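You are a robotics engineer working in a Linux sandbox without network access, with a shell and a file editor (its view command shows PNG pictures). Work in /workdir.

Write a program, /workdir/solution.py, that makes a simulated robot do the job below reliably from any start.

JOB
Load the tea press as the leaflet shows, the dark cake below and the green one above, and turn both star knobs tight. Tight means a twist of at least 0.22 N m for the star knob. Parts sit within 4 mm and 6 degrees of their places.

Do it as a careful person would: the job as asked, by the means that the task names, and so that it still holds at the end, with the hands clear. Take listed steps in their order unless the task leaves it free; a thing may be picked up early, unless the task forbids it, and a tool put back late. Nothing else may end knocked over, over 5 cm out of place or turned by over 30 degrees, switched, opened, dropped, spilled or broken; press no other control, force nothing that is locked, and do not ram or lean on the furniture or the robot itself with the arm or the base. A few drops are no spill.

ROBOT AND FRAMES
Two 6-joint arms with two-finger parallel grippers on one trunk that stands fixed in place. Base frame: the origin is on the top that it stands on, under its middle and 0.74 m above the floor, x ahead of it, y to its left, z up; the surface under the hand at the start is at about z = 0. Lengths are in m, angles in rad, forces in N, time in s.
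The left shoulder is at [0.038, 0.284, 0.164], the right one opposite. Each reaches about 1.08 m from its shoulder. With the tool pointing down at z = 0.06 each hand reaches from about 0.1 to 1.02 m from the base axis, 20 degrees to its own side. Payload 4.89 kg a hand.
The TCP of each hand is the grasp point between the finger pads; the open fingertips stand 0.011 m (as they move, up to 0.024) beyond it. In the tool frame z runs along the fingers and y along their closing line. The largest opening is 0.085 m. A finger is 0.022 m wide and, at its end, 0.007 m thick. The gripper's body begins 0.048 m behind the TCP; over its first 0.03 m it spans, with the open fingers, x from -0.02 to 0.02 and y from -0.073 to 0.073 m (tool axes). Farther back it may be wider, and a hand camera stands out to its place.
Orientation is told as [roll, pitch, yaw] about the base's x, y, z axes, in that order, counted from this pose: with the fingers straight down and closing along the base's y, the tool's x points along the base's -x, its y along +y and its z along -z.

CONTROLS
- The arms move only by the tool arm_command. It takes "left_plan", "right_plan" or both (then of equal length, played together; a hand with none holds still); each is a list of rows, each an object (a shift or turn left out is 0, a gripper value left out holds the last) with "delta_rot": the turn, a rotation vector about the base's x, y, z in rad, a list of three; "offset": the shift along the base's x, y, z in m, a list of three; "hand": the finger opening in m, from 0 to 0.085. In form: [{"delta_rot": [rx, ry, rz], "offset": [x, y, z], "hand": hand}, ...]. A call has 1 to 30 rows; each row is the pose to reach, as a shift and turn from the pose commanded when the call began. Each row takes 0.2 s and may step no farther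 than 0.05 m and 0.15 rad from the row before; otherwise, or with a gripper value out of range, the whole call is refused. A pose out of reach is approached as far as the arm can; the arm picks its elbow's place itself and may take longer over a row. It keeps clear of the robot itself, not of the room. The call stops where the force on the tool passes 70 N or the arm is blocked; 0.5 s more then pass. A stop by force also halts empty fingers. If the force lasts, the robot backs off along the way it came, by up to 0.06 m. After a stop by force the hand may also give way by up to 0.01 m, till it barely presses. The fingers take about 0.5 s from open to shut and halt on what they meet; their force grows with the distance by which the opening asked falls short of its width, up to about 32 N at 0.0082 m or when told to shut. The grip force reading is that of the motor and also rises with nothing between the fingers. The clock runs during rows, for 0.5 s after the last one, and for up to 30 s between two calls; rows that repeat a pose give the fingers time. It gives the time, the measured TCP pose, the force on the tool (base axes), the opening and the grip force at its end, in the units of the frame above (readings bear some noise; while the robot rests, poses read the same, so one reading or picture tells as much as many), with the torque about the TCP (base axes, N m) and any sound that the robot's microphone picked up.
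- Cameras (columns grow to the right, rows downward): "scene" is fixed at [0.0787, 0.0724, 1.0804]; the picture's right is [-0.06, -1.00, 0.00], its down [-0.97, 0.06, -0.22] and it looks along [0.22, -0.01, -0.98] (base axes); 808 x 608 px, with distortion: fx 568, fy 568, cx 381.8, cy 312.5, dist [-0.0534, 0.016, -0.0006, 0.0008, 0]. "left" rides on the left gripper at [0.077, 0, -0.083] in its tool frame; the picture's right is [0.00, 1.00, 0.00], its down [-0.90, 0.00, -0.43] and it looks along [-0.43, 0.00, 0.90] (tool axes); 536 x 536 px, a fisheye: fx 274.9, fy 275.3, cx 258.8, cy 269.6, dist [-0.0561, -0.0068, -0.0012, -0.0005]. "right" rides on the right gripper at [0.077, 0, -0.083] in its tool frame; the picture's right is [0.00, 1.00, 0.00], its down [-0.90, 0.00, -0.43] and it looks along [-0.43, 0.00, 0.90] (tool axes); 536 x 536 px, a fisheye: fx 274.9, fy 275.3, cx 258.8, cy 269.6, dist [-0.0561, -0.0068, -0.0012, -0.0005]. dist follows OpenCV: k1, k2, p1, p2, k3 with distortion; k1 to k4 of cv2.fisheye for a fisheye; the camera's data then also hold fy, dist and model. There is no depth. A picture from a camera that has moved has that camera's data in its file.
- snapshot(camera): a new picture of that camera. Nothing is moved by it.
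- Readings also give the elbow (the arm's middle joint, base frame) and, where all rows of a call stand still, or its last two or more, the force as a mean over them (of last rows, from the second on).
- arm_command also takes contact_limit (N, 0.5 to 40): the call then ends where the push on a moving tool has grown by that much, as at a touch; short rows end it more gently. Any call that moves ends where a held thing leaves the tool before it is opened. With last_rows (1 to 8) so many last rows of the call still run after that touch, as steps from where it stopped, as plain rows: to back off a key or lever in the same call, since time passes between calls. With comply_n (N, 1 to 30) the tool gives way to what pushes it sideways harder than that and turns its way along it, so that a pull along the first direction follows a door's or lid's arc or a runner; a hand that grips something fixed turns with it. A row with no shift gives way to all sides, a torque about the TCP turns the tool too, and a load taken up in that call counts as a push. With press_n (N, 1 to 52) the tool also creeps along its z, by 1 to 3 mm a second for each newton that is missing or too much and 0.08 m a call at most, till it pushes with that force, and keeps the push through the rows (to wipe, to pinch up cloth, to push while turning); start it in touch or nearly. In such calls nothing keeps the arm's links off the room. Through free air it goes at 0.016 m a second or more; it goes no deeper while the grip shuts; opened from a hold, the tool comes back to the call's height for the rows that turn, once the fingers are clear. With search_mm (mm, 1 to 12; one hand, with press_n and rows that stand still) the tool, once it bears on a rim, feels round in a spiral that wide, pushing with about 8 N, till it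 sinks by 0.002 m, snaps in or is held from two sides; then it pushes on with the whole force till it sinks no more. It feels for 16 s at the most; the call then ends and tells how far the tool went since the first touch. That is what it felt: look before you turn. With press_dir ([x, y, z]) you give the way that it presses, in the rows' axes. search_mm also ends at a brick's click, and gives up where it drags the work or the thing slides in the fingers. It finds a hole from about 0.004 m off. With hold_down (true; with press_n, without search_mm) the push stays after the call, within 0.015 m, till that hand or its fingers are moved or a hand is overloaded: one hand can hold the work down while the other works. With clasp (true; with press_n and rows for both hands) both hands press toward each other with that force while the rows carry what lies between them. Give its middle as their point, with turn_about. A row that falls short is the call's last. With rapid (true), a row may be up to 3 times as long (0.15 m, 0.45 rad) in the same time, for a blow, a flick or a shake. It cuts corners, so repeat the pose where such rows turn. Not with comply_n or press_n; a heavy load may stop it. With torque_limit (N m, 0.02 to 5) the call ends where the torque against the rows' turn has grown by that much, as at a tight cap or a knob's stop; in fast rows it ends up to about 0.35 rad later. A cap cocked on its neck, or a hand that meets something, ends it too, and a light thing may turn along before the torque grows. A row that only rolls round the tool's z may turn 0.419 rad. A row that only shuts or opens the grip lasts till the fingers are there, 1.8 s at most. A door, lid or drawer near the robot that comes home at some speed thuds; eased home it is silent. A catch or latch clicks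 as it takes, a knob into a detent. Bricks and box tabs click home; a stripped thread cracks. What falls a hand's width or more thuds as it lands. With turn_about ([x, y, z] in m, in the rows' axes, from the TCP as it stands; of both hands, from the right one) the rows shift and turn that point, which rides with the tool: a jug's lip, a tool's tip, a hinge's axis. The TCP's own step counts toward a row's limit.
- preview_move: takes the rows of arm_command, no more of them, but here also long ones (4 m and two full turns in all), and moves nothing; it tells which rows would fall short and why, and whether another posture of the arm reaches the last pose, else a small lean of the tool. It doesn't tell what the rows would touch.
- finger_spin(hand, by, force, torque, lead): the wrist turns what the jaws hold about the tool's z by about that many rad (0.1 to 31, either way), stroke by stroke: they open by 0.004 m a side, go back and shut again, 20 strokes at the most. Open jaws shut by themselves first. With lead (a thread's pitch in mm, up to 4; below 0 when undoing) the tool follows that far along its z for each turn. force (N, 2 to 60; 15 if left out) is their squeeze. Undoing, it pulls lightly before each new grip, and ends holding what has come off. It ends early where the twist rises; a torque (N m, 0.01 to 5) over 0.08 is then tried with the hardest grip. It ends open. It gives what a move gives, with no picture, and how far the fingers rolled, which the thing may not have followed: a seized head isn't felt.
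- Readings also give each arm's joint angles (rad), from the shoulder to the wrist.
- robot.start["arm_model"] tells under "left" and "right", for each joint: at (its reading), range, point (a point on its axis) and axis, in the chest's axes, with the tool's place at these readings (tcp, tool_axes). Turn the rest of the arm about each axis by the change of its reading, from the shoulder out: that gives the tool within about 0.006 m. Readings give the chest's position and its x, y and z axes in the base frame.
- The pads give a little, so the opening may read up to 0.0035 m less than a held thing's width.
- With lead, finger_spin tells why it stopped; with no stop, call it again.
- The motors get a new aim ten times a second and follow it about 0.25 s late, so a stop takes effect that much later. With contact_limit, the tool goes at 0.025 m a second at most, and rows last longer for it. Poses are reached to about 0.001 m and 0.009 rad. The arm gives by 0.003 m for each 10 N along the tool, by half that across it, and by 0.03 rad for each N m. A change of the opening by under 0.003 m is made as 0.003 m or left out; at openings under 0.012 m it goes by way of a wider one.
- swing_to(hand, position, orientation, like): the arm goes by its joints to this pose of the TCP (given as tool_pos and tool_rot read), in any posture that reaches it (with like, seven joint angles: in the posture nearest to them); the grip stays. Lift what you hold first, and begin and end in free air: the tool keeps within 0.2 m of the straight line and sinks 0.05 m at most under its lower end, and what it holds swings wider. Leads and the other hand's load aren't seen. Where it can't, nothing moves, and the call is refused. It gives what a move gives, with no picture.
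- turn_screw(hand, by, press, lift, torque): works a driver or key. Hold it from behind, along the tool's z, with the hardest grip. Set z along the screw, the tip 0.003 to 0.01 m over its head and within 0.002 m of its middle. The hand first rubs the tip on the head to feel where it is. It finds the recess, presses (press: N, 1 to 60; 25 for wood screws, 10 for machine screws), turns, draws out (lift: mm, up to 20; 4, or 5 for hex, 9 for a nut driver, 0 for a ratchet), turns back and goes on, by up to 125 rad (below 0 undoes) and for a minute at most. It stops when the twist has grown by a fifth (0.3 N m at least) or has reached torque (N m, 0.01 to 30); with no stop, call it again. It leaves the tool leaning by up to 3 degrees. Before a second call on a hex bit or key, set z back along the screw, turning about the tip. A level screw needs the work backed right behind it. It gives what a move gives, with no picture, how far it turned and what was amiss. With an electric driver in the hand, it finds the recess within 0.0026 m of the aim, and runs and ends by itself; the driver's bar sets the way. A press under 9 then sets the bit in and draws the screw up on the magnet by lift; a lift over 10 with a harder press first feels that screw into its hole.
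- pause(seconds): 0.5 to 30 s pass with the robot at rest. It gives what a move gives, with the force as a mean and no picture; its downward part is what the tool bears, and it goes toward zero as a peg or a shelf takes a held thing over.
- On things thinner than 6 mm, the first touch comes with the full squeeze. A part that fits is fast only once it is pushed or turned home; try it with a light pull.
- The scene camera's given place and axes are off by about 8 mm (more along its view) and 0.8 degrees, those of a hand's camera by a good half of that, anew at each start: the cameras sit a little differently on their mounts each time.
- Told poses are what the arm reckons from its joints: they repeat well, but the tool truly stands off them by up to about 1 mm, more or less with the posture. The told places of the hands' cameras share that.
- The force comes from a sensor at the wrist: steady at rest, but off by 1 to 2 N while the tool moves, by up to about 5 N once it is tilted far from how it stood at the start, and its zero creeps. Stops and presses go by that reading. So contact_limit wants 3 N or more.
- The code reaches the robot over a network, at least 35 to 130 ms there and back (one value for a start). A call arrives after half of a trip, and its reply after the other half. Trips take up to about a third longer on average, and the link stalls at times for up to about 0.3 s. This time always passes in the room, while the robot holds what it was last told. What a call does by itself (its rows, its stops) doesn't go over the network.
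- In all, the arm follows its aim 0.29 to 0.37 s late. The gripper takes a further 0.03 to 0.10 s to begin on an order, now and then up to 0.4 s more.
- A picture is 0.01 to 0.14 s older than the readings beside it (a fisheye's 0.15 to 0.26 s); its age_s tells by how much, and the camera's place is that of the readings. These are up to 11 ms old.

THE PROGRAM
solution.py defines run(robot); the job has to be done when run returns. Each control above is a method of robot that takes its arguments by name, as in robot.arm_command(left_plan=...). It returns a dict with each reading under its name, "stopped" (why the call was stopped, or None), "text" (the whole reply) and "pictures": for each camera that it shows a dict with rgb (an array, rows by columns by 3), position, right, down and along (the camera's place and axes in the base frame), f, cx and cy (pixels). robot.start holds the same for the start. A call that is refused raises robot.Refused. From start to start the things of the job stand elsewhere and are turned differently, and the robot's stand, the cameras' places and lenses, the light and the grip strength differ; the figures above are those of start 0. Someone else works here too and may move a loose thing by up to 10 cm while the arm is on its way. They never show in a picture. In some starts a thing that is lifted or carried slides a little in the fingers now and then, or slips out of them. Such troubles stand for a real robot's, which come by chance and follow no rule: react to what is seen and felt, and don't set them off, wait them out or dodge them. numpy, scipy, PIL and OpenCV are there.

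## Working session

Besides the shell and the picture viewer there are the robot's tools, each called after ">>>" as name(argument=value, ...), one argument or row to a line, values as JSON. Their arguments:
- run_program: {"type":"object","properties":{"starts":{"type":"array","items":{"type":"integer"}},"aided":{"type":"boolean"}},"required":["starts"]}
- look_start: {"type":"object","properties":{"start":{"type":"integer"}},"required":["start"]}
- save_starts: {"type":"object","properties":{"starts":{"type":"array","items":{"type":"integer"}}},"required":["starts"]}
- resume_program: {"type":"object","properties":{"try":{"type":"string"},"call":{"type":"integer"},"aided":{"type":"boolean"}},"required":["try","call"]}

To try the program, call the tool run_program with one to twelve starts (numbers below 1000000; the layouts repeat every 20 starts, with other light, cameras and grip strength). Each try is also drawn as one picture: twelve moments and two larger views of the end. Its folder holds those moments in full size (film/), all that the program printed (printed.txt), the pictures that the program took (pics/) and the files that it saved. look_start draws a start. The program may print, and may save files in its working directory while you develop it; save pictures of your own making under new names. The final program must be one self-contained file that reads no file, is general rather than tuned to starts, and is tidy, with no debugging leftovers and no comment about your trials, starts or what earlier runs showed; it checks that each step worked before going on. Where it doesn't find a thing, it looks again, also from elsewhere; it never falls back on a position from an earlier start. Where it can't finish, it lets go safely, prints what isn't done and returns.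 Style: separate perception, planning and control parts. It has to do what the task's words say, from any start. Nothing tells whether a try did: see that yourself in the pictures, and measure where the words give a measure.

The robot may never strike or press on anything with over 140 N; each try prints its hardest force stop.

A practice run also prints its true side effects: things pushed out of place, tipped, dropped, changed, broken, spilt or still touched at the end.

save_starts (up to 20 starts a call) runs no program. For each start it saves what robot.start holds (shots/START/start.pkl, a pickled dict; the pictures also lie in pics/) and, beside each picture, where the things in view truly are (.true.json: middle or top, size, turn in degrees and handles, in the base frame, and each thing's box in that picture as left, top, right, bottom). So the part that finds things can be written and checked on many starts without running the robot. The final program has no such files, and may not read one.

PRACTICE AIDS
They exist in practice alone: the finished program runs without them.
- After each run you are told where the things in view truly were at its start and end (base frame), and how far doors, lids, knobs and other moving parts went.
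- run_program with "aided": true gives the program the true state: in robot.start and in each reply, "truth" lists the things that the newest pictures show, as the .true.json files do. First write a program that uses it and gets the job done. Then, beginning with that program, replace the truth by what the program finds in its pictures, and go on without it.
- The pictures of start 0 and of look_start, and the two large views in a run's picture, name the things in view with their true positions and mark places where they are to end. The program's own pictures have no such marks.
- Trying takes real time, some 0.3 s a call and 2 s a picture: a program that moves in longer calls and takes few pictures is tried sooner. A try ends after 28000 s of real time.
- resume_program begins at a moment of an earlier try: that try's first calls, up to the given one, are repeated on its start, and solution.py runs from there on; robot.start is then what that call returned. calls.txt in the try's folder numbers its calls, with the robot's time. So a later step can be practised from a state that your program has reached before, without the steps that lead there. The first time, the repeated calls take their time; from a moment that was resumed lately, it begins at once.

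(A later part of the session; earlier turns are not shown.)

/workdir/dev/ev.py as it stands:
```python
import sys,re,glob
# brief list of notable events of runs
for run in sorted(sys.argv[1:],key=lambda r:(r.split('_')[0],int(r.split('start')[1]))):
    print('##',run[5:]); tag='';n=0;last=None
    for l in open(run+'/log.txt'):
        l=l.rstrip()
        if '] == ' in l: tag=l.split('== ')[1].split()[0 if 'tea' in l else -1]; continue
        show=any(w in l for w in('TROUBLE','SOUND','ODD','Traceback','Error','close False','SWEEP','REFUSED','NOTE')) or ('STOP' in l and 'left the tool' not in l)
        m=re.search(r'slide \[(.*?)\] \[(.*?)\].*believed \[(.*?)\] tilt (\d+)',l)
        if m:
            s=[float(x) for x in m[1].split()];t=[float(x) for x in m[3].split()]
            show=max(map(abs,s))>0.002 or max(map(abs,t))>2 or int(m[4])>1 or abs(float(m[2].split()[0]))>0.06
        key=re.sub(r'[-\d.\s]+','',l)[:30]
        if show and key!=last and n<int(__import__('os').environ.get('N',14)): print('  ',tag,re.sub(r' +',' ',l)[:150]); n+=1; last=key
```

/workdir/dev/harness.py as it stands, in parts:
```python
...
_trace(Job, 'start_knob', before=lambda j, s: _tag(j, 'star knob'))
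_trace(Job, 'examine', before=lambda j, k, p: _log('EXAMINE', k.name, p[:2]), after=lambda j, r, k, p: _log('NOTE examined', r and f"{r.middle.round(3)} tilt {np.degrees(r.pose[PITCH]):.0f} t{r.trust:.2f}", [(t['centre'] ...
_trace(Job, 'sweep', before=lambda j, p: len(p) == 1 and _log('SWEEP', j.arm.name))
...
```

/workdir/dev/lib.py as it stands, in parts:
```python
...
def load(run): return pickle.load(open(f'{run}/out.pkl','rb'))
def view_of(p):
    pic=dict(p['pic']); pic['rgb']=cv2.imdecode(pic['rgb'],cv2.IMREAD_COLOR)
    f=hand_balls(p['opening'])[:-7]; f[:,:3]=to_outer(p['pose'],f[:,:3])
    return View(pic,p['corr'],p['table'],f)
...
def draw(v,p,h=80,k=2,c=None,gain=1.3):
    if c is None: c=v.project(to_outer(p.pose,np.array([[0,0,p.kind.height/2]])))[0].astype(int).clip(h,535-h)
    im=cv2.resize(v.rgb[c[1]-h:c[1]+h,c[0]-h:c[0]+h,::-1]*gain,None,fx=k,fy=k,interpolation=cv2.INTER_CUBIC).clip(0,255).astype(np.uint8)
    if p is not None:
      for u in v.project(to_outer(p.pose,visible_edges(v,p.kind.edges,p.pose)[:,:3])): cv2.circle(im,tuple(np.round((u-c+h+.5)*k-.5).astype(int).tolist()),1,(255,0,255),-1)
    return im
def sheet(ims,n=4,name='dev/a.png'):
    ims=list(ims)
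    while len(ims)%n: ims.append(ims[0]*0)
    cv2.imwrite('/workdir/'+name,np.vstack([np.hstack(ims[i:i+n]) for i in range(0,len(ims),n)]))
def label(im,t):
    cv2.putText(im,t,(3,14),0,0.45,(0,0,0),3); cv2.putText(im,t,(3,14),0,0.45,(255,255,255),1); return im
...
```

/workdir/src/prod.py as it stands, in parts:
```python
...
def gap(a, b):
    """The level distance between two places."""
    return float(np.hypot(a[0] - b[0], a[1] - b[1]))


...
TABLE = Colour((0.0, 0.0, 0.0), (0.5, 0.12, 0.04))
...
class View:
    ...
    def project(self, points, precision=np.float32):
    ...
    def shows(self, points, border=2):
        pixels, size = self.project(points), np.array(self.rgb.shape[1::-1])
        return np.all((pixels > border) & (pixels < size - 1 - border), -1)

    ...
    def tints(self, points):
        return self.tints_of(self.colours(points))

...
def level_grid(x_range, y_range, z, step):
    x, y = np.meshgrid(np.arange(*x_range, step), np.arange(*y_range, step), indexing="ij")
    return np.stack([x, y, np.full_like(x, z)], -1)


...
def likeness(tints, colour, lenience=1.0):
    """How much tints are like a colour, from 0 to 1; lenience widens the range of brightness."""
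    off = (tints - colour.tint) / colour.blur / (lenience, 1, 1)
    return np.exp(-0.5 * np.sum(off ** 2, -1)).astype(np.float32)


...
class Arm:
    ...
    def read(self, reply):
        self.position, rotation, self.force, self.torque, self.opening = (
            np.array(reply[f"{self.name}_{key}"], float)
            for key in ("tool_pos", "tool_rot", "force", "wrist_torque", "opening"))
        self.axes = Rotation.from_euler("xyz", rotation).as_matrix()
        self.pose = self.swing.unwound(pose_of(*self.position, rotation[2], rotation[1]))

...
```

```bash
cd /workdir; dmesg 2>/dev/null | tail -3; cat /sys/fs/cgroup/memory.events 2>/dev/null | tr '\n' ' '; cat > dev/t22.py <<'E'
exec(open('/workdir/dev/lib.py').read())
np.set_printoptions(precision=3)
o=load('runs/023_start47'); last=None
for r in o['rec']:
    T=sorted((round(c[2],3),n.split()[0][:3],round(c[0],3),round(c[1],3),t) for n,c,y,t in r[3] if gap(c,(0.365,-0.05))<0.04 and n!='pressure cap')
    k=[(a[1],round(a[0]*200),round(a[2]*200),round(a[3]*200),a[4]//3) for a in T]
    if r[0]>225 and T and k!=last and r[0]<400: print(r[0],T); last=k
P=[p for p in o['pics'] if 228<p['n']<392 and ('sight_on_press' in p['who'] or 'check_grip' in p['who'])]
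ims=[]
for p in P[:12]:
    v=view_of(p); c=v.project(np.array([[0.365,-0.05,0.09]]))[0].astype(int).clip(100,435)
    ims.append(label(draw(v,None,h=100,k=1.3,c=c),f"{p['n']} {p['who'][0]}"))
sheet(ims,4)
E
python3 dev/t22.py | cut -c1-200 | head -20
```

```text
226 [(0.031, 'mou', 0.365, -0.05, 0), (0.032, 'dar', 0.365, -0.05, 0), (0.053, 'plu', 0.365, -0.049, 0), (0.072, 'mou', 0.366, -0.049, 0), (0.073, 'gre', 0.365, -0.049, 0), (0.094, 'plu', 0.366, -0.04
245 [(0.034, 'dar', 0.367, -0.063, 8), (0.036, 'mou', 0.367, -0.064, 11), (0.055, 'plu', 0.368, -0.068, 11), (0.073, 'mou', 0.368, -0.073, 11), (0.075, 'gre', 0.369, -0.073, 11), (0.095, 'plu', 0.368,
347 [(0.035, 'dar', 0.367, -0.059, 10), (0.036, 'mou', 0.366, -0.06, 10), (0.055, 'plu', 0.366, -0.064, 10), (0.073, 'mou', 0.367, -0.068, 10), (0.075, 'gre', 0.368, -0.069, 10), (0.094, 'plu', 0.367,
348 [(0.035, 'dar', 0.367, -0.059, 10), (0.036, 'mou', 0.366, -0.06, 10), (0.055, 'plu', 0.366, -0.064, 10), (0.073, 'mou', 0.367, -0.068, 10), (0.075, 'gre', 0.368, -0.069, 10), (0.095, 'plu', 0.368,
349 [(0.035, 'dar', 0.367, -0.059, 10), (0.036, 'mou', 0.366, -0.06, 10), (0.055, 'plu', 0.367, -0.064, 10), (0.073, 'mou', 0.368, -0.068, 10), (0.075, 'gre', 0.368, -0.068, 10), (0.095, 'plu', 0.368,
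384 [(0.034, 'dar', 0.367, -0.061, 6), (0.038, 'mou', 0.366, -0.063, 15), (0.056, 'plu', 0.367, -0.069, 15), (0.074, 'mou', 0.367, -0.074, 15), (0.075, 'gre', 0.369, -0.075, 15), (0.095, 'plu', 0.368,
385 [(0.033, 'dar', 0.367, -0.066, 6), (0.036, 'mou', 0.367, -0.067, 11), (0.055, 'plu', 0.367, -0.071, 11), (0.073, 'mou', 0.367, -0.076, 11), (0.074, 'gre', 0.368, -0.077, 11), (0.095, 'plu', 0.368,
386 [(0.033, 'dar', 0.367, -0.067, 5), (0.036, 'mou', 0.367, -0.069, 11), (0.055, 'plu', 0.367, -0.073, 11), (0.073, 'mou', 0.367, -0.078, 11), (0.075, 'gre', 0.368, -0.078, 11), (0.095, 'plu', 0.368,
```

View /workdir/dev/a.png

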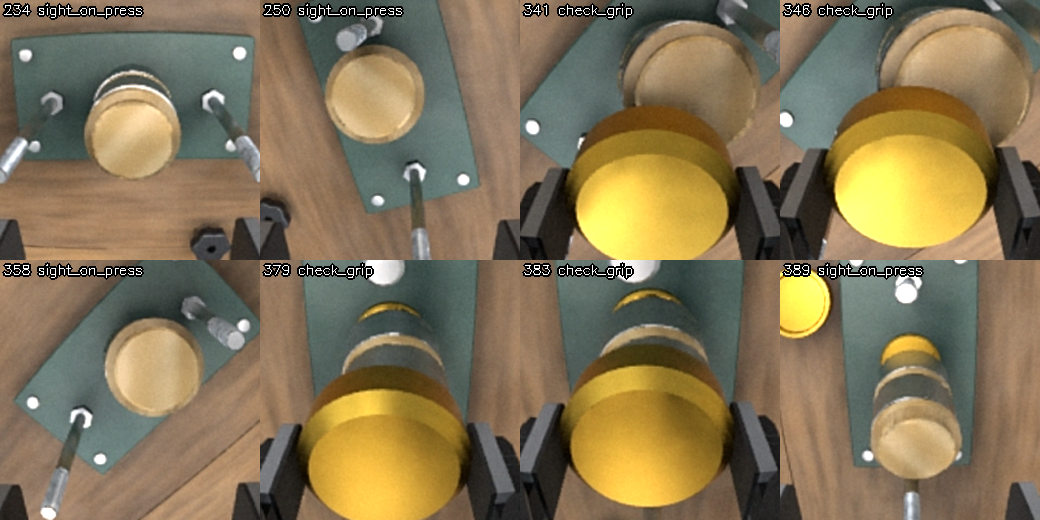

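```bash
cd /workdir; N=200 python3 dev/ev.py runs/023_start{46,49,50,56} | grep -v "SOUND\|slipped\|HUNT\|close True\|slide\|Trace\|cap', 1\|time cap" | sed 's/NOTE //; s/examined/ex/' | cut -c1-112
```

```text
## 023_start46
   ring [80 129] DROP mould ring at [0.006 0.031 0.14 ] lean 0.0
   ring [94 146] ex [0.285 0.051 0.024] tilt 19 t0.82 [([0.287, 0.049, 0.024], 19)]
   ring [107 175] aside right [0.2022 0.0801 0.0146] [-0.004 -0.171]
   ring [116 186] ex [0.203 0.08 0.015] tilt 0 t0.94 [([0.204, 0.079, 0.015], 0)]
   cap [245 357] DROP pressure cap at [0.208 0.089 0.141] lean -1.196
   cap [259 374] ex [0.327 0.248 0.01 ] tilt 180 t1.88 [([0.327, 0.248, 0.011], 180)]
   cap [272 407] aside right [0.1872 0.2404 0.0288] [0. 0.82]
   cap [281 419] ex [0.188 0.246 0.029] tilt 90 t0.67 [([0.189, 0.245, 0.029], 90)]
   cap [302 461] ex [0.126 0.251 0.01 ] tilt 180 t0.96 [([0.127, 0.251, 0.011], 180)]
   cap [313 486] aside right [0.1726 0.2402 0.0292] [-0.001 -0.702]
   cap [322 498] ex [0.175 0.246 0.029] tilt 90 t0.73 [([0.176, 0.244, 0.029], 90)]
   cap [333 528] aside right [0.2099 0.2399 0.0135] [3.1452 0.88 ]
   cap [342 539] ex [0.209 0.241 0.012] tilt 0 t0.98 [([0.211, 0.239, 0.011], 0)]
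   bar [372 582] DROP yoke bar at [-0. -0. 0.199] lean 0.003
   bar [382 596] felt top -0.0002
   knob [397 618] DROP star knob at [-0.273 -0.102 0.14 ] lean 1.196
   knob [411 636] ex [ 0.435 -0.164 0.019] tilt 93 t0.80 [([0.438, -0.17, 0.021], 90)]
   knob [424 669] aside right [ 0.3931 -0.1527 0.0223] [ 2.356 -0.7 ]
   knob [433 680] ex [ 0.402 -0.161 0.018] tilt 0 t0.94 [([0.402, -0.161, 0.012], 0)]
   knob [469 763] DROP star knob at [-0.13 -0.019 0.23 ] lean 0.005
   knob [483 778] ex [ 0.405 -0.101 0.018] tilt 0 t0.90 [([0.406, -0.099, 0.012], 0)]
   knob [504 806] ex [ 0.385 -0.172 0.006] tilt 180 t1.06 []
   knob [515 833] aside left [ 0.4259 -0.1738 0.021 ] [0.787 0.824]
   knob [524 844] ex [ 0.425 -0.175 0.019] tilt 92 t0.71 [([0.43, -0.171, 0.02], 90)]
   knob [537 874] aside left [ 0.3932 -0.2469 0.0182] [-2.36 -0.609]
   knob [546 886] ex [ 0.394 -0.248 0.018] tilt 0 t0.97 [([0.394, -0.248, 0.012], 0)]
## 023_start49
   green [158 255] DROP green tea cake at [-0.118 -0.012 0.215] lean 0.0
   green [172 271] ex [ 0.381 -0.095 0.008] tilt 0 t1.05 [([0.379, -0.095, 0.009], 0)]
   cap [230 382] DROP pressure cap at [0.277 0.136 0.139] lean 1.398
   cap [244 403] ex [0.303 0.297 0.01 ] tilt 180 t0.87 [([0.302, 0.298, 0.011], 180)]
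   cap [256 428] aside right [0.2544 0.24 0.0297] [3.1472 0.824 ]
   cap [265 439] ex [0.255 0.244 0.029] tilt 90 t0.75 [([0.253, 0.245, 0.029], 90)]
   cap [278 474] aside right [0.2875 0.2396 0.0127] [ 0. -0.567]
   cap [287 486] ex [0.288 0.239 0.012] tilt 0 t0.99 [([0.287, 0.24, 0.011], 0)]
   bar [317 530] DROP yoke bar at [-0.001 0. 0.215] lean 0.009
   bar [340 564] ex [0.255 0.029 0.018] tilt 89 t1.01 [([0.255, 0.029, 0.017], 90)]
   bar [340 564] DRAG [0.2554 0.0292 0.0182]
   bar [347 587] dragged [0.1971 0.0447 0.1403 0. 0.005 ]
   bar [356 598] ex [0.203 0.037 0.018] tilt 89 t0.94 [([0.202, 0.038, 0.017], 90)]
   bar [356 598] DRAG [0.203 0.0369 0.0183]
   bar [363 621] dragged [0.1868 0.0945 0.1405 0. 0.002 ]
   bar [372 632] ex [0.188 0.095 0.018] tilt 90 t1.02 [([0.188, 0.096, 0.017], 90)]
   bar [372 632] DRAG [0.1881 0.0954 0.0182]
   bar [379 654] dragged [0.1718 0.153 0.1403 0.002 0. ]
   bar [388 665] ex [0.173 0.153 0.018] tilt 90 t1.02 [([0.173, 0.153, 0.017], 90)]
   bar [388 665] DRAG [0.1732 0.153 0.0181]
   bar [395 693] dragged [ 0.1201 0.1832 0.1404 -0.002 0. ]
   bar [404 704] ex [0.122 0.182 0.017] tilt 90 t0.99 [([0.122, 0.183, 0.017], 90)]
   bar [404 704] DRAG [0.1225 0.182 0.0171]
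   bar [411 726] dragged [0.1738 0.2116 0.142 0.005 0.005 ]
   bar [420 736] ex [0.16 0.204 0.009] tilt 0 t0.87 [([0.16, 0.205, 0.009], 0)]
   knob [450 784] DROP star knob at [-0.257 -0.131 0.139] lean 1.397
   knob [464 802] ex [ 0.525 -0.221 0.006] tilt 180 t1.05 [([0.524, -0.22, 0.012], 180)]
   knob [476 830] aside right [ 0.4406 -0.3004 0.0215] [1.576 0.818]
   knob [485 842] ex [ 0.441 -0.3 0.019] tilt 93 t0.68 [([0.44, -0.294, 0.021], 90)]
   knob [498 871] aside right [ 0.4405 -0.3296 0.0181] [-1.562 -0.623]
   knob [507 883] ex [ 0.443 -0.328 0.018] tilt 0 t0.91 [([0.441, -0.328, 0.012], 0)]
   knob [537 936] DROP star knob at [ 0.065 -0.001 0.198] lean 0.003
## 023_start50
   ring [82 128] DROP mould ring at [ 0.001 -0.001 0.112] lean 0.005
   ring [96 145] ex [0.293 0.036 0.025] tilt 24 t0.79 [([0.293, 0.035, 0.025], 23)]
   ring [107 172] aside right [0.2006 0.2002 0.0161] [ 0. -0.083]
   ring [116 183] ex [0.201 0.201 0.015] tilt 0 t0.93 [([0.201, 0.2, 0.015], 0)]
   dark [150 248] close False [0.1139 0.1293 0.0085] 0.99 lean 0.0 0.0623
   dark [159 262] ex [0.068 0.049 0.008] tilt 0 t0.94 [([0.071, 0.049, 0.009], 0)]
   dark [176 291] aside left [0.1557 0.0797 0.0085] [-3.138 -0.294]
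   dark [185 302] ex [0.157 0.079 0.008] tilt 0 t0.96 [([0.159, 0.079, 0.009], 0)]
   cap [297 469] DROP pressure cap at [-0.017 -0.091 0.17 ] lean -0.005
   cap [320 507] ex [0.486 0.109 0.01 ] tilt 180 t1.86 [([0.485, 0.107, 0.011], 180)]
   cap [333 543] aside right [0.2542 0.2407 0.0267] [3.1432 1. ]
   cap [342 554] ex [0.252 0.246 0.029] tilt 90 t0.67 [([0.251, 0.246, 0.029], 90)]
   cap [364 596] ex [0.248 0.245 0.012] tilt 0 t1.00 [([0.248, 0.244, 0.011], 0)]
   bar [393 636] DROP yoke bar at [-0.093 0.015 0.214] lean 0.0
   bar [407 652] ex [0.25 0.008 0.009] tilt 0 t0.90 [([0.25, 0.008, 0.009], 0)]
   knob [440 707] DROP star knob at [-0.082 0.215 0.139] lean -1.204
   knob [463 746] ex [0.064 0.043 0.007] tilt 180 t0.64 [([0.063, 0.041, 0.012], 180)]
   knob [477 780] aside right [0.1343 0.1068 0.0219] [2.358 0.808]
   knob [486 794] ex [0.134 0.109 0.019] tilt 94 t0.67 [([0.131, 0.112, 0.021], 90)]
   knob [499 826] aside right [0.1691 0.0711 0.0168] [2.361 0.958]
   knob [508 838] ex [0.168 0.072 0.018] tilt 0 t0.96 [([0.168, 0.072, 0.012], 0)]
   knob [543 898] DROP star knob at [-0.415 -0.031 0.139] lean -1.202
   knob [566 935] ex [ 0.385 -0.25 0.007] tilt 180 t0.93 [([0.384, -0.252, 0.012], 180)]
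## 023_start56
   plunger [127 186] DROP plunger at [ 0.177 -0.005 0.14 ] lean 1.201
   plunger [141 203] ex [0.273 0.198 0.012] tilt 0 t0.90 [([0.275, 0.197, 0.012], 0)]
   ring [170 245] DROP mould ring at [0.029 0.002 0.23 ] lean -0.003
   ring [193 278] ex [0.22 0.021 0.029] tilt 27 t0.75 [([0.22, 0.021, 0.027], 28)]
   ring [206 308] aside right [0.164 0.1555 0.017 ] [-0.785 -0.48 ]
   ring [215 319] ex [0.164 0.155 0.015] tilt 0 t0.91 [([0.164, 0.155, 0.015], 0)]
   plunger [264 386] DROP plunger at [0. 0. 0.215] lean 0.003
   plunger [274 398] felt top 0.0002
   cap [286 413] DROP pressure cap at [ 0.329 -0.063 0.08 ] lean -0.002
   cap [303 450] ex [0.376 0.328 0.012] tilt 0 t1.89 [([0.376, 0.329, 0.011], 0)]
   bar [333 498] DROP yoke bar at [-0.026 0.085 0.187] lean 0.0
   bar [347 514] ex [ 0.216 -0.032 0.009] tilt 0 t0.92 [([0.217, -0.032, 0.009], 180)]
   knob [378 560] DROP star knob at [-0.192 -0.02 0.139] lean -1.201
   knob [401 594] ex [ 0.438 -0.187 0.006] tilt 180 t1.03 [([0.438, -0.186, 0.012], 180)]
   knob [412 621] aside left [ 0.0995 -0.2402 0.0209] [0.003 0.995]
   knob [421 634] ex [ 0.099 -0.241 0.019] tilt 92 t0.65 [([0.105, -0.241, 0.021], 90)]
   knob [438 669] aside left [ 0.11 -0.2406 0.02 ] [-3.138 -0.693]
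   knob [447 681] ex [ 0.122 -0.241 0.018] tilt 0 t0.98 [([0.122, -0.241, 0.012], 0)]
   knob [480 732] DROP star knob at [-0.289 0.021 0.139] lean -1.201
   knob [494 750] ex [ 0.271 -0.311 0.006] tilt 180 t1.00 [([0.272, -0.311, 0.012], 180)]
   knob [507 778] aside left [ 0.2607 -0.2401 0.0194] [-3.141 0.827]
   knob [516 789] ex [ 0.26 -0.24 0.019] tilt 91 t0.64 [([0.255, -0.24, 0.021], 90)]
   knob [529 818] aside left [ 0.2513 -0.2401 0.0174] [ 0. -0.702]
   knob [538 830] ex [ 0.248 -0.241 0.018] tilt 0 t0.96 [([0.249, -0.241, 0.012], 0)]
```

```bash
cd /workdir; N=200 python3 dev/ev.py runs/023_start{57,62,65} | grep -v "SOUND\|slipped\|HUNT\|close True\|slide\|Trace\|cap', 1\|time cap" | sed 's/NOTE //; s/examined/ex/' | cut -c1-112
```

```text
## 023_start57
   ring [82 132] DROP mould ring at [-0. 0. 0.085] lean -0.003
   ring [96 148] ex [0.38 0.06 0.036] tilt 9 t0.86 [([0.38, 0.06, 0.036], 11)]
   ring [107 176] aside right [0.3605 0.2417 0.0128] [-1.572 0.138]
   ring [116 187] ex [0.359 0.242 0.015] tilt 0 t0.86 [([0.36, 0.242, 0.015], 0)]
   green [204 313] DROP green tea cake at [-0.332 -0.1 0.14 ] lean -1.199
   green [218 332] ex [ 0.45 -0.23 0.008] tilt 0 t1.10 [([0.452, -0.23, 0.009], 0)]
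   plunger [259 392] ex [0.183 0.174 0.012] tilt 0 t0.93 [([0.185, 0.174, 0.012], 0)]
   plunger [283 424] ex None [([0.008, -0.092, 0.012], 180), ([0.364, 0.051, 0.053], 0)]
   plunger [306 484] aside left [ 0.1246 -0.1545 0.012 ] [-2.353 0.564]
   plunger [315 497] ex [ 0.126 -0.155 0.012] tilt 0 t0.96 [([0.126, -0.154, 0.012], 180)]
   cap [346 542] DROP pressure cap at [-0.012 0.164 0.14 ] lean -1.199
   cap [360 560] ex [0.149 0.065 0.01 ] tilt 180 t1.79 [([0.148, 0.066, 0.011], 180)]
   cap [373 592] aside left [ 0.169 -0.0714 0.0395] [-2.351 0.827]
   cap [382 604] ex [ 0.17 -0.076 0.029] tilt 91 t0.71 [([0.17, -0.075, 0.029], 90)]
   cap [396 640] aside left [ 0.1605 -0.0708 0.0124] [ 1.574 -0.693]
   cap [405 654] ex [ 0.16 -0.072 0.012] tilt 0 t0.94 [([0.16, -0.071, 0.011], 0)]
   cap [419 695] felt [ 0.0012 0.0004 -0.0128] -0.0008 [-2.1 0.1 6. ] | true-believed [-0.6 0. -0.2] tilt 0
   cap [420 696] lower pressure cap -0.0005 [ 0. -0.2 -0.4] | true-believed [-0.5 -0.2 0.5] tilt 0
   bar [438 720] aside left [0.396 0.3167 0.0134] [-2.356 -0.302]
   bar [447 732] ex [0.397 0.316 0.009] tilt 0 t0.84 [([0.397, 0.317, 0.009], 0)]
   bar [456 749] DROP yoke bar at [ 0.031 -0.014 0.216] lean 0.002
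   bar [470 763] ex [0.518 0.048 0.009] tilt 0 t0.90 [([0.518, 0.049, 0.009], 180)]
   bar [470 763] DRAG [0.5182 0.0476 0.009 ]
   bar [476 781] dragged [ 0.4595 0.0618 0.1243 1.046 -0.295 ]
   bar [485 792] ex [0.476 0.087 0.009] tilt 0 t0.89 [([0.477, 0.088, 0.009], 180)]
   knob [518 842] DROP star knob at [-0.103 0.086 0.14 ] lean 1.398
   knob [532 859] ex [ 0.269 -0.078 0.006] tilt 180 t0.99 [([0.269, -0.078, 0.012], 180)]
   knob [545 890] aside left [ 0.2401 -0.14 0.0213] [1.572 0.834]
   knob [554 903] ex [ 0.241 -0.141 0.019] tilt 91 t0.62 [([0.241, -0.134, 0.021], 90)]
   knob [567 935] aside left [ 0.2006 -0.1697 0.0198] [-1.569 -0.7 ]
   knob [576 949] ex [ 0.201 -0.169 0.018] tilt 0 t0.95 [([0.201, -0.168, 0.012], 0)]
## 023_start62
   green [159 245] DROP green tea cake at [-0.094 0.023 0.23 ] lean 0.0
   green [173 263] ex [ 0.309 -0.195 0.008] tilt 0 t0.97 [([0.31, -0.194, 0.009], 180)]
   cap [232 390] DROP pressure cap at [-0.001 0. 0.149] lean -0.003
   cap [242 404] felt top -0.0004
   bar [267 456] ex [0.113 0.028 0.009] tilt 0 t0.97 [([0.113, 0.029, 0.009], 0)]
   bar [291 510] aside right [0.1606 0.1114 0.0089] [1.574 0.55 ]
   bar [300 524] ex [0.16 0.11 0.009] tilt 0 t0.93 [([0.16, 0.111, 0.009], 0)]
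   knob [337 609] DROP star knob at [-0.064 0. 0.199] lean 0.002
   knob [351 625] ex None [([0.588, -0.14, 0.012], 180), ([0.474, 0.023, 0.012], 0)]
   knob [372 670] SWEEP left
   knob [392 709] SWEEP right
   knob [421 764] ex None [([0.588, -0.14, 0.012], 180), ([0.365, -0.015, 0.159], 0)]
   knob [430 785] ex [ 0.588 -0.144 0.016] tilt 163 t0.66 [([0.588, -0.14, 0.012], 180)]
   knob [443 814] aside right [ 0.4402 -0.1666 0.028 ] [-1.564 -0.447]
   knob [452 825] ex [ 0.435 -0.131 0.018] tilt 0 t0.89 [([0.435, -0.132, 0.012], 0)]
   knob [467 857] DROP star knob at [-0.182 -0.07 0.14 ] lean 1.396
   knob [481 876] ex [ 0.431 -0.157 0.007] tilt 180 t1.08 [([0.438, -0.115, 0.138], 80)]
   knob [494 907] aside right [ 0.4142 -0.2155 0.0207] [2.358 0.822]
   knob [503 919] ex [ 0.413 -0.217 0.019] tilt 89 t0.73 [([0.41, -0.212, 0.021], 90)]
   knob [516 951] aside right [ 0.4458 -0.2466 0.0183] [-0.785 -0.569]
## 023_start65
   dark [101 176] close False [0.3969 0.3978 0.0085] 0.86 lean 0.0 0.0624
   dark [110 189] ex [0.493 0.421 0.008] tilt 0 t0.98 [([0.493, 0.422, 0.009], 0)]
   green [179 284] DROP green tea cake at [-0.004 -0.001 0.2 ] lean 0.007
   green [189 296] felt top -0.0002
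   plunger [205 320] aside left [ 0.1607 -0.0759 0.0117] [-1.565 0.304]
   plunger [214 334] ex [ 0.159 -0.075 0.012] tilt 0 t0.96 [([0.16, -0.075, 0.012], 0)]
   plunger [225 352] DROP plunger at [-0.001 -0. 0.175] lean -0.002
   plunger [235 365] felt top -0.0001
   cap [253 388] aside left [0.437 0.3968 0.0114] [0.782 0.307]
   cap [262 400] ex [0.437 0.397 0.012] tilt 0 t0.99 [([0.438, 0.397, 0.011], 0)]
   cap [276 426] DROP pressure cap at [ 0.298 -0.122 0.14 ] lean 1.201
   cap [290 444] ex [0.493 0.422 0.01 ] tilt 180 t1.81 [([0.492, 0.421, 0.011], 180)]
   cap [301 473] aside left [0.4406 0.4139 0.0289] [-1.571 0.831]
   cap [310 485] ex [0.444 0.412 0.029] tilt 90 t0.79 [([0.445, 0.412, 0.029], 90)]
   cap [323 525] aside left [0.4402 0.3923 0.0122] [-1.571 -0.576]
   cap [332 536] ex [0.439 0.391 0.012] tilt 0 t1.00 [([0.44, 0.392, 0.011], 0)]
   bar [363 585] DROP yoke bar at [ 0.071 -0.059 0.2 ] lean 0.002
   bar [377 601] ex [0.484 0.185 0.009] tilt 0 t0.91 [([0.485, 0.186, 0.009], 0)]
   bar [377 601] DRAG [0.4843 0.1851 0.009 ]
   bar [384 616] dragged [0.4322 0.2153 0.1242 1.051 0.002 ]
   bar [393 626] ex [0.434 0.211 0.009] tilt 0 t0.88 [([0.435, 0.212, 0.009], 0)]
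   knob [423 675] DROP star knob at [-0.065 0.017 0.215] lean 0.002
   knob [446 711] ex [ 0.085 -0.012 0.006] tilt 180 t0.53 [([0.084, -0.01, 0.012], 180)]
   knob [459 743] aside left [ 0.2117 -0.0916 0.0214] [-0.785 -0.522]
   knob [477 774] ex None [([0.202, -0.092, 0.021], 90), ([0.443, -0.301, 0.012], 0)]
   knob [497 809] SWEEP left
   knob [517 847] SWEEP right
   knob [546 898] ex [ 0.205 -0.096 0.019] tilt 91 t0.65 [([0.202, -0.092, 0.021], 90)]
   knob [559 926] aside right [ 0.2892 -0.129 0.0169] [2.351 0.89 ]
   knob [568 938] ex [ 0.287 -0.128 0.017] tilt 0 t0.98 [([0.288, -0.128, 0.012], 0)]
```

```bash
cd /workdir; grep -A0 "^\[47[0-9] \|^\[468 " runs/023_start65/log.txt | cut -c1-150; cat > dev/t22.py <<'E'
exec(open('/workdir/dev/lib.py').read())
np.set_printoptions(precision=2)
def find_table_end(views):
    grid = level_grid((0.4, 1.0), (-0.5, 0.5), 0.0, 0.01)
    bare = np.any([view.shows(grid) & (likeness(view.tints(grid), TABLE, 2.0) > 0.3) for view in views], 0).mean(1)
    return grid[np.argmax(np.cumsum(bare - 0.15)), 0, X],bare
for run in sorted(glob.glob('runs/023_*')+glob.glob('runs/021_*')):
    try: P=load(run)['pics']
    except Exception: continue
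    V=[view_of(p) for p in P[:2]]; press=P[-1]['press']
    e,b=find_table_end(V); i=int(round((e-0.4)/0.01))
    print(run[5:],'%.2f %.3f'%(e,e-press[0]),b[i-2:i+4],end=' | ' if run[-1] in '02468' else '\n')
E
python3 dev/t22.py
```

```text
[468 756] NOTE HUNT [ 0.424 -0.287  0.033] tilt 23 t0.35 | err [-19.  14.  21.] true tilt 0 4s
[477 774] NOTE HUNT [ 0.437 -0.3    0.039] tilt 50 t0.33 | err [-6.  1. 27.] true tilt 0 3s
[477 774] NOTE examined None [([0.202, -0.092, 0.021], 90), ([0.443, -0.301, 0.012], 0)]
[479 782] reach left [ 0.4427 -0.3024  0.0291  0.6289  0.    ]
021_start0 0.77 0.455 [0.29 0.25 0.37 0.   0.   0.  ] | 021_start10 0.81 0.444 [0.33 0.27 0.41 0.   0.   0.  ] | 021_start12 0.77 0.454 [0.19 0.29 0.33 0.   0.   0.  ] | 021_start14 0.81 0.445 [0.33 0.33 0.47 0.09 0.   0.  ] | 021_start15 0.72 0.454 [0.33 0.3  0.37 0.   0.   0.  ]
021_start16 0.76 0.445 [0.35 0.38 0.4  0.13 0.   0.01] | 021_start17 0.81 0.445 [0.38 0.35 0.41 0.   0.   0.  ]
021_start18 0.83 0.465 [0.22 0.27 0.42 0.08 0.   0.  ] | 021_start19 0.81 0.444 [0.3  0.34 0.4  0.1  0.   0.  ]
021_start5 0.77 0.454 [0.34 0.35 0.18 0.   0.   0.  ]
023_start46 0.81 0.446 [0.25 0.34 0.32 0.   0.   0.  ] | 023_start47 0.82 0.455 [0.28 0.33 0.2  0.   0.   0.  ]
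023_start49 0.82 0.454 [0.25 0.31 0.32 0.03 0.   0.01]
023_start50 0.81 0.445 [0.3  0.29 0.36 0.02 0.   0.  ] | 023_start53 0.71 0.446 [0.28 0.33 0.33 0.   0.   0.02]
023_start55 0.72 0.456 [0.33 0.37 0.41 0.   0.01 0.01]
023_start56 0.78 0.465 [0.32 0.2  0.27 0.   0.   0.  ] | 023_start57 0.83 0.465 [0.22 0.24 0.38 0.   0.   0.  ]
023_start61 0.77 0.455 [0.25 0.22 0.35 0.   0.   0.  ]
023_start62 0.82 0.455 [0.34 0.31 0.2  0.   0.   0.  ] | 023_start65 0.77 0.455 [0.29 0.35 0.42 0.   0.   0.  ]
```

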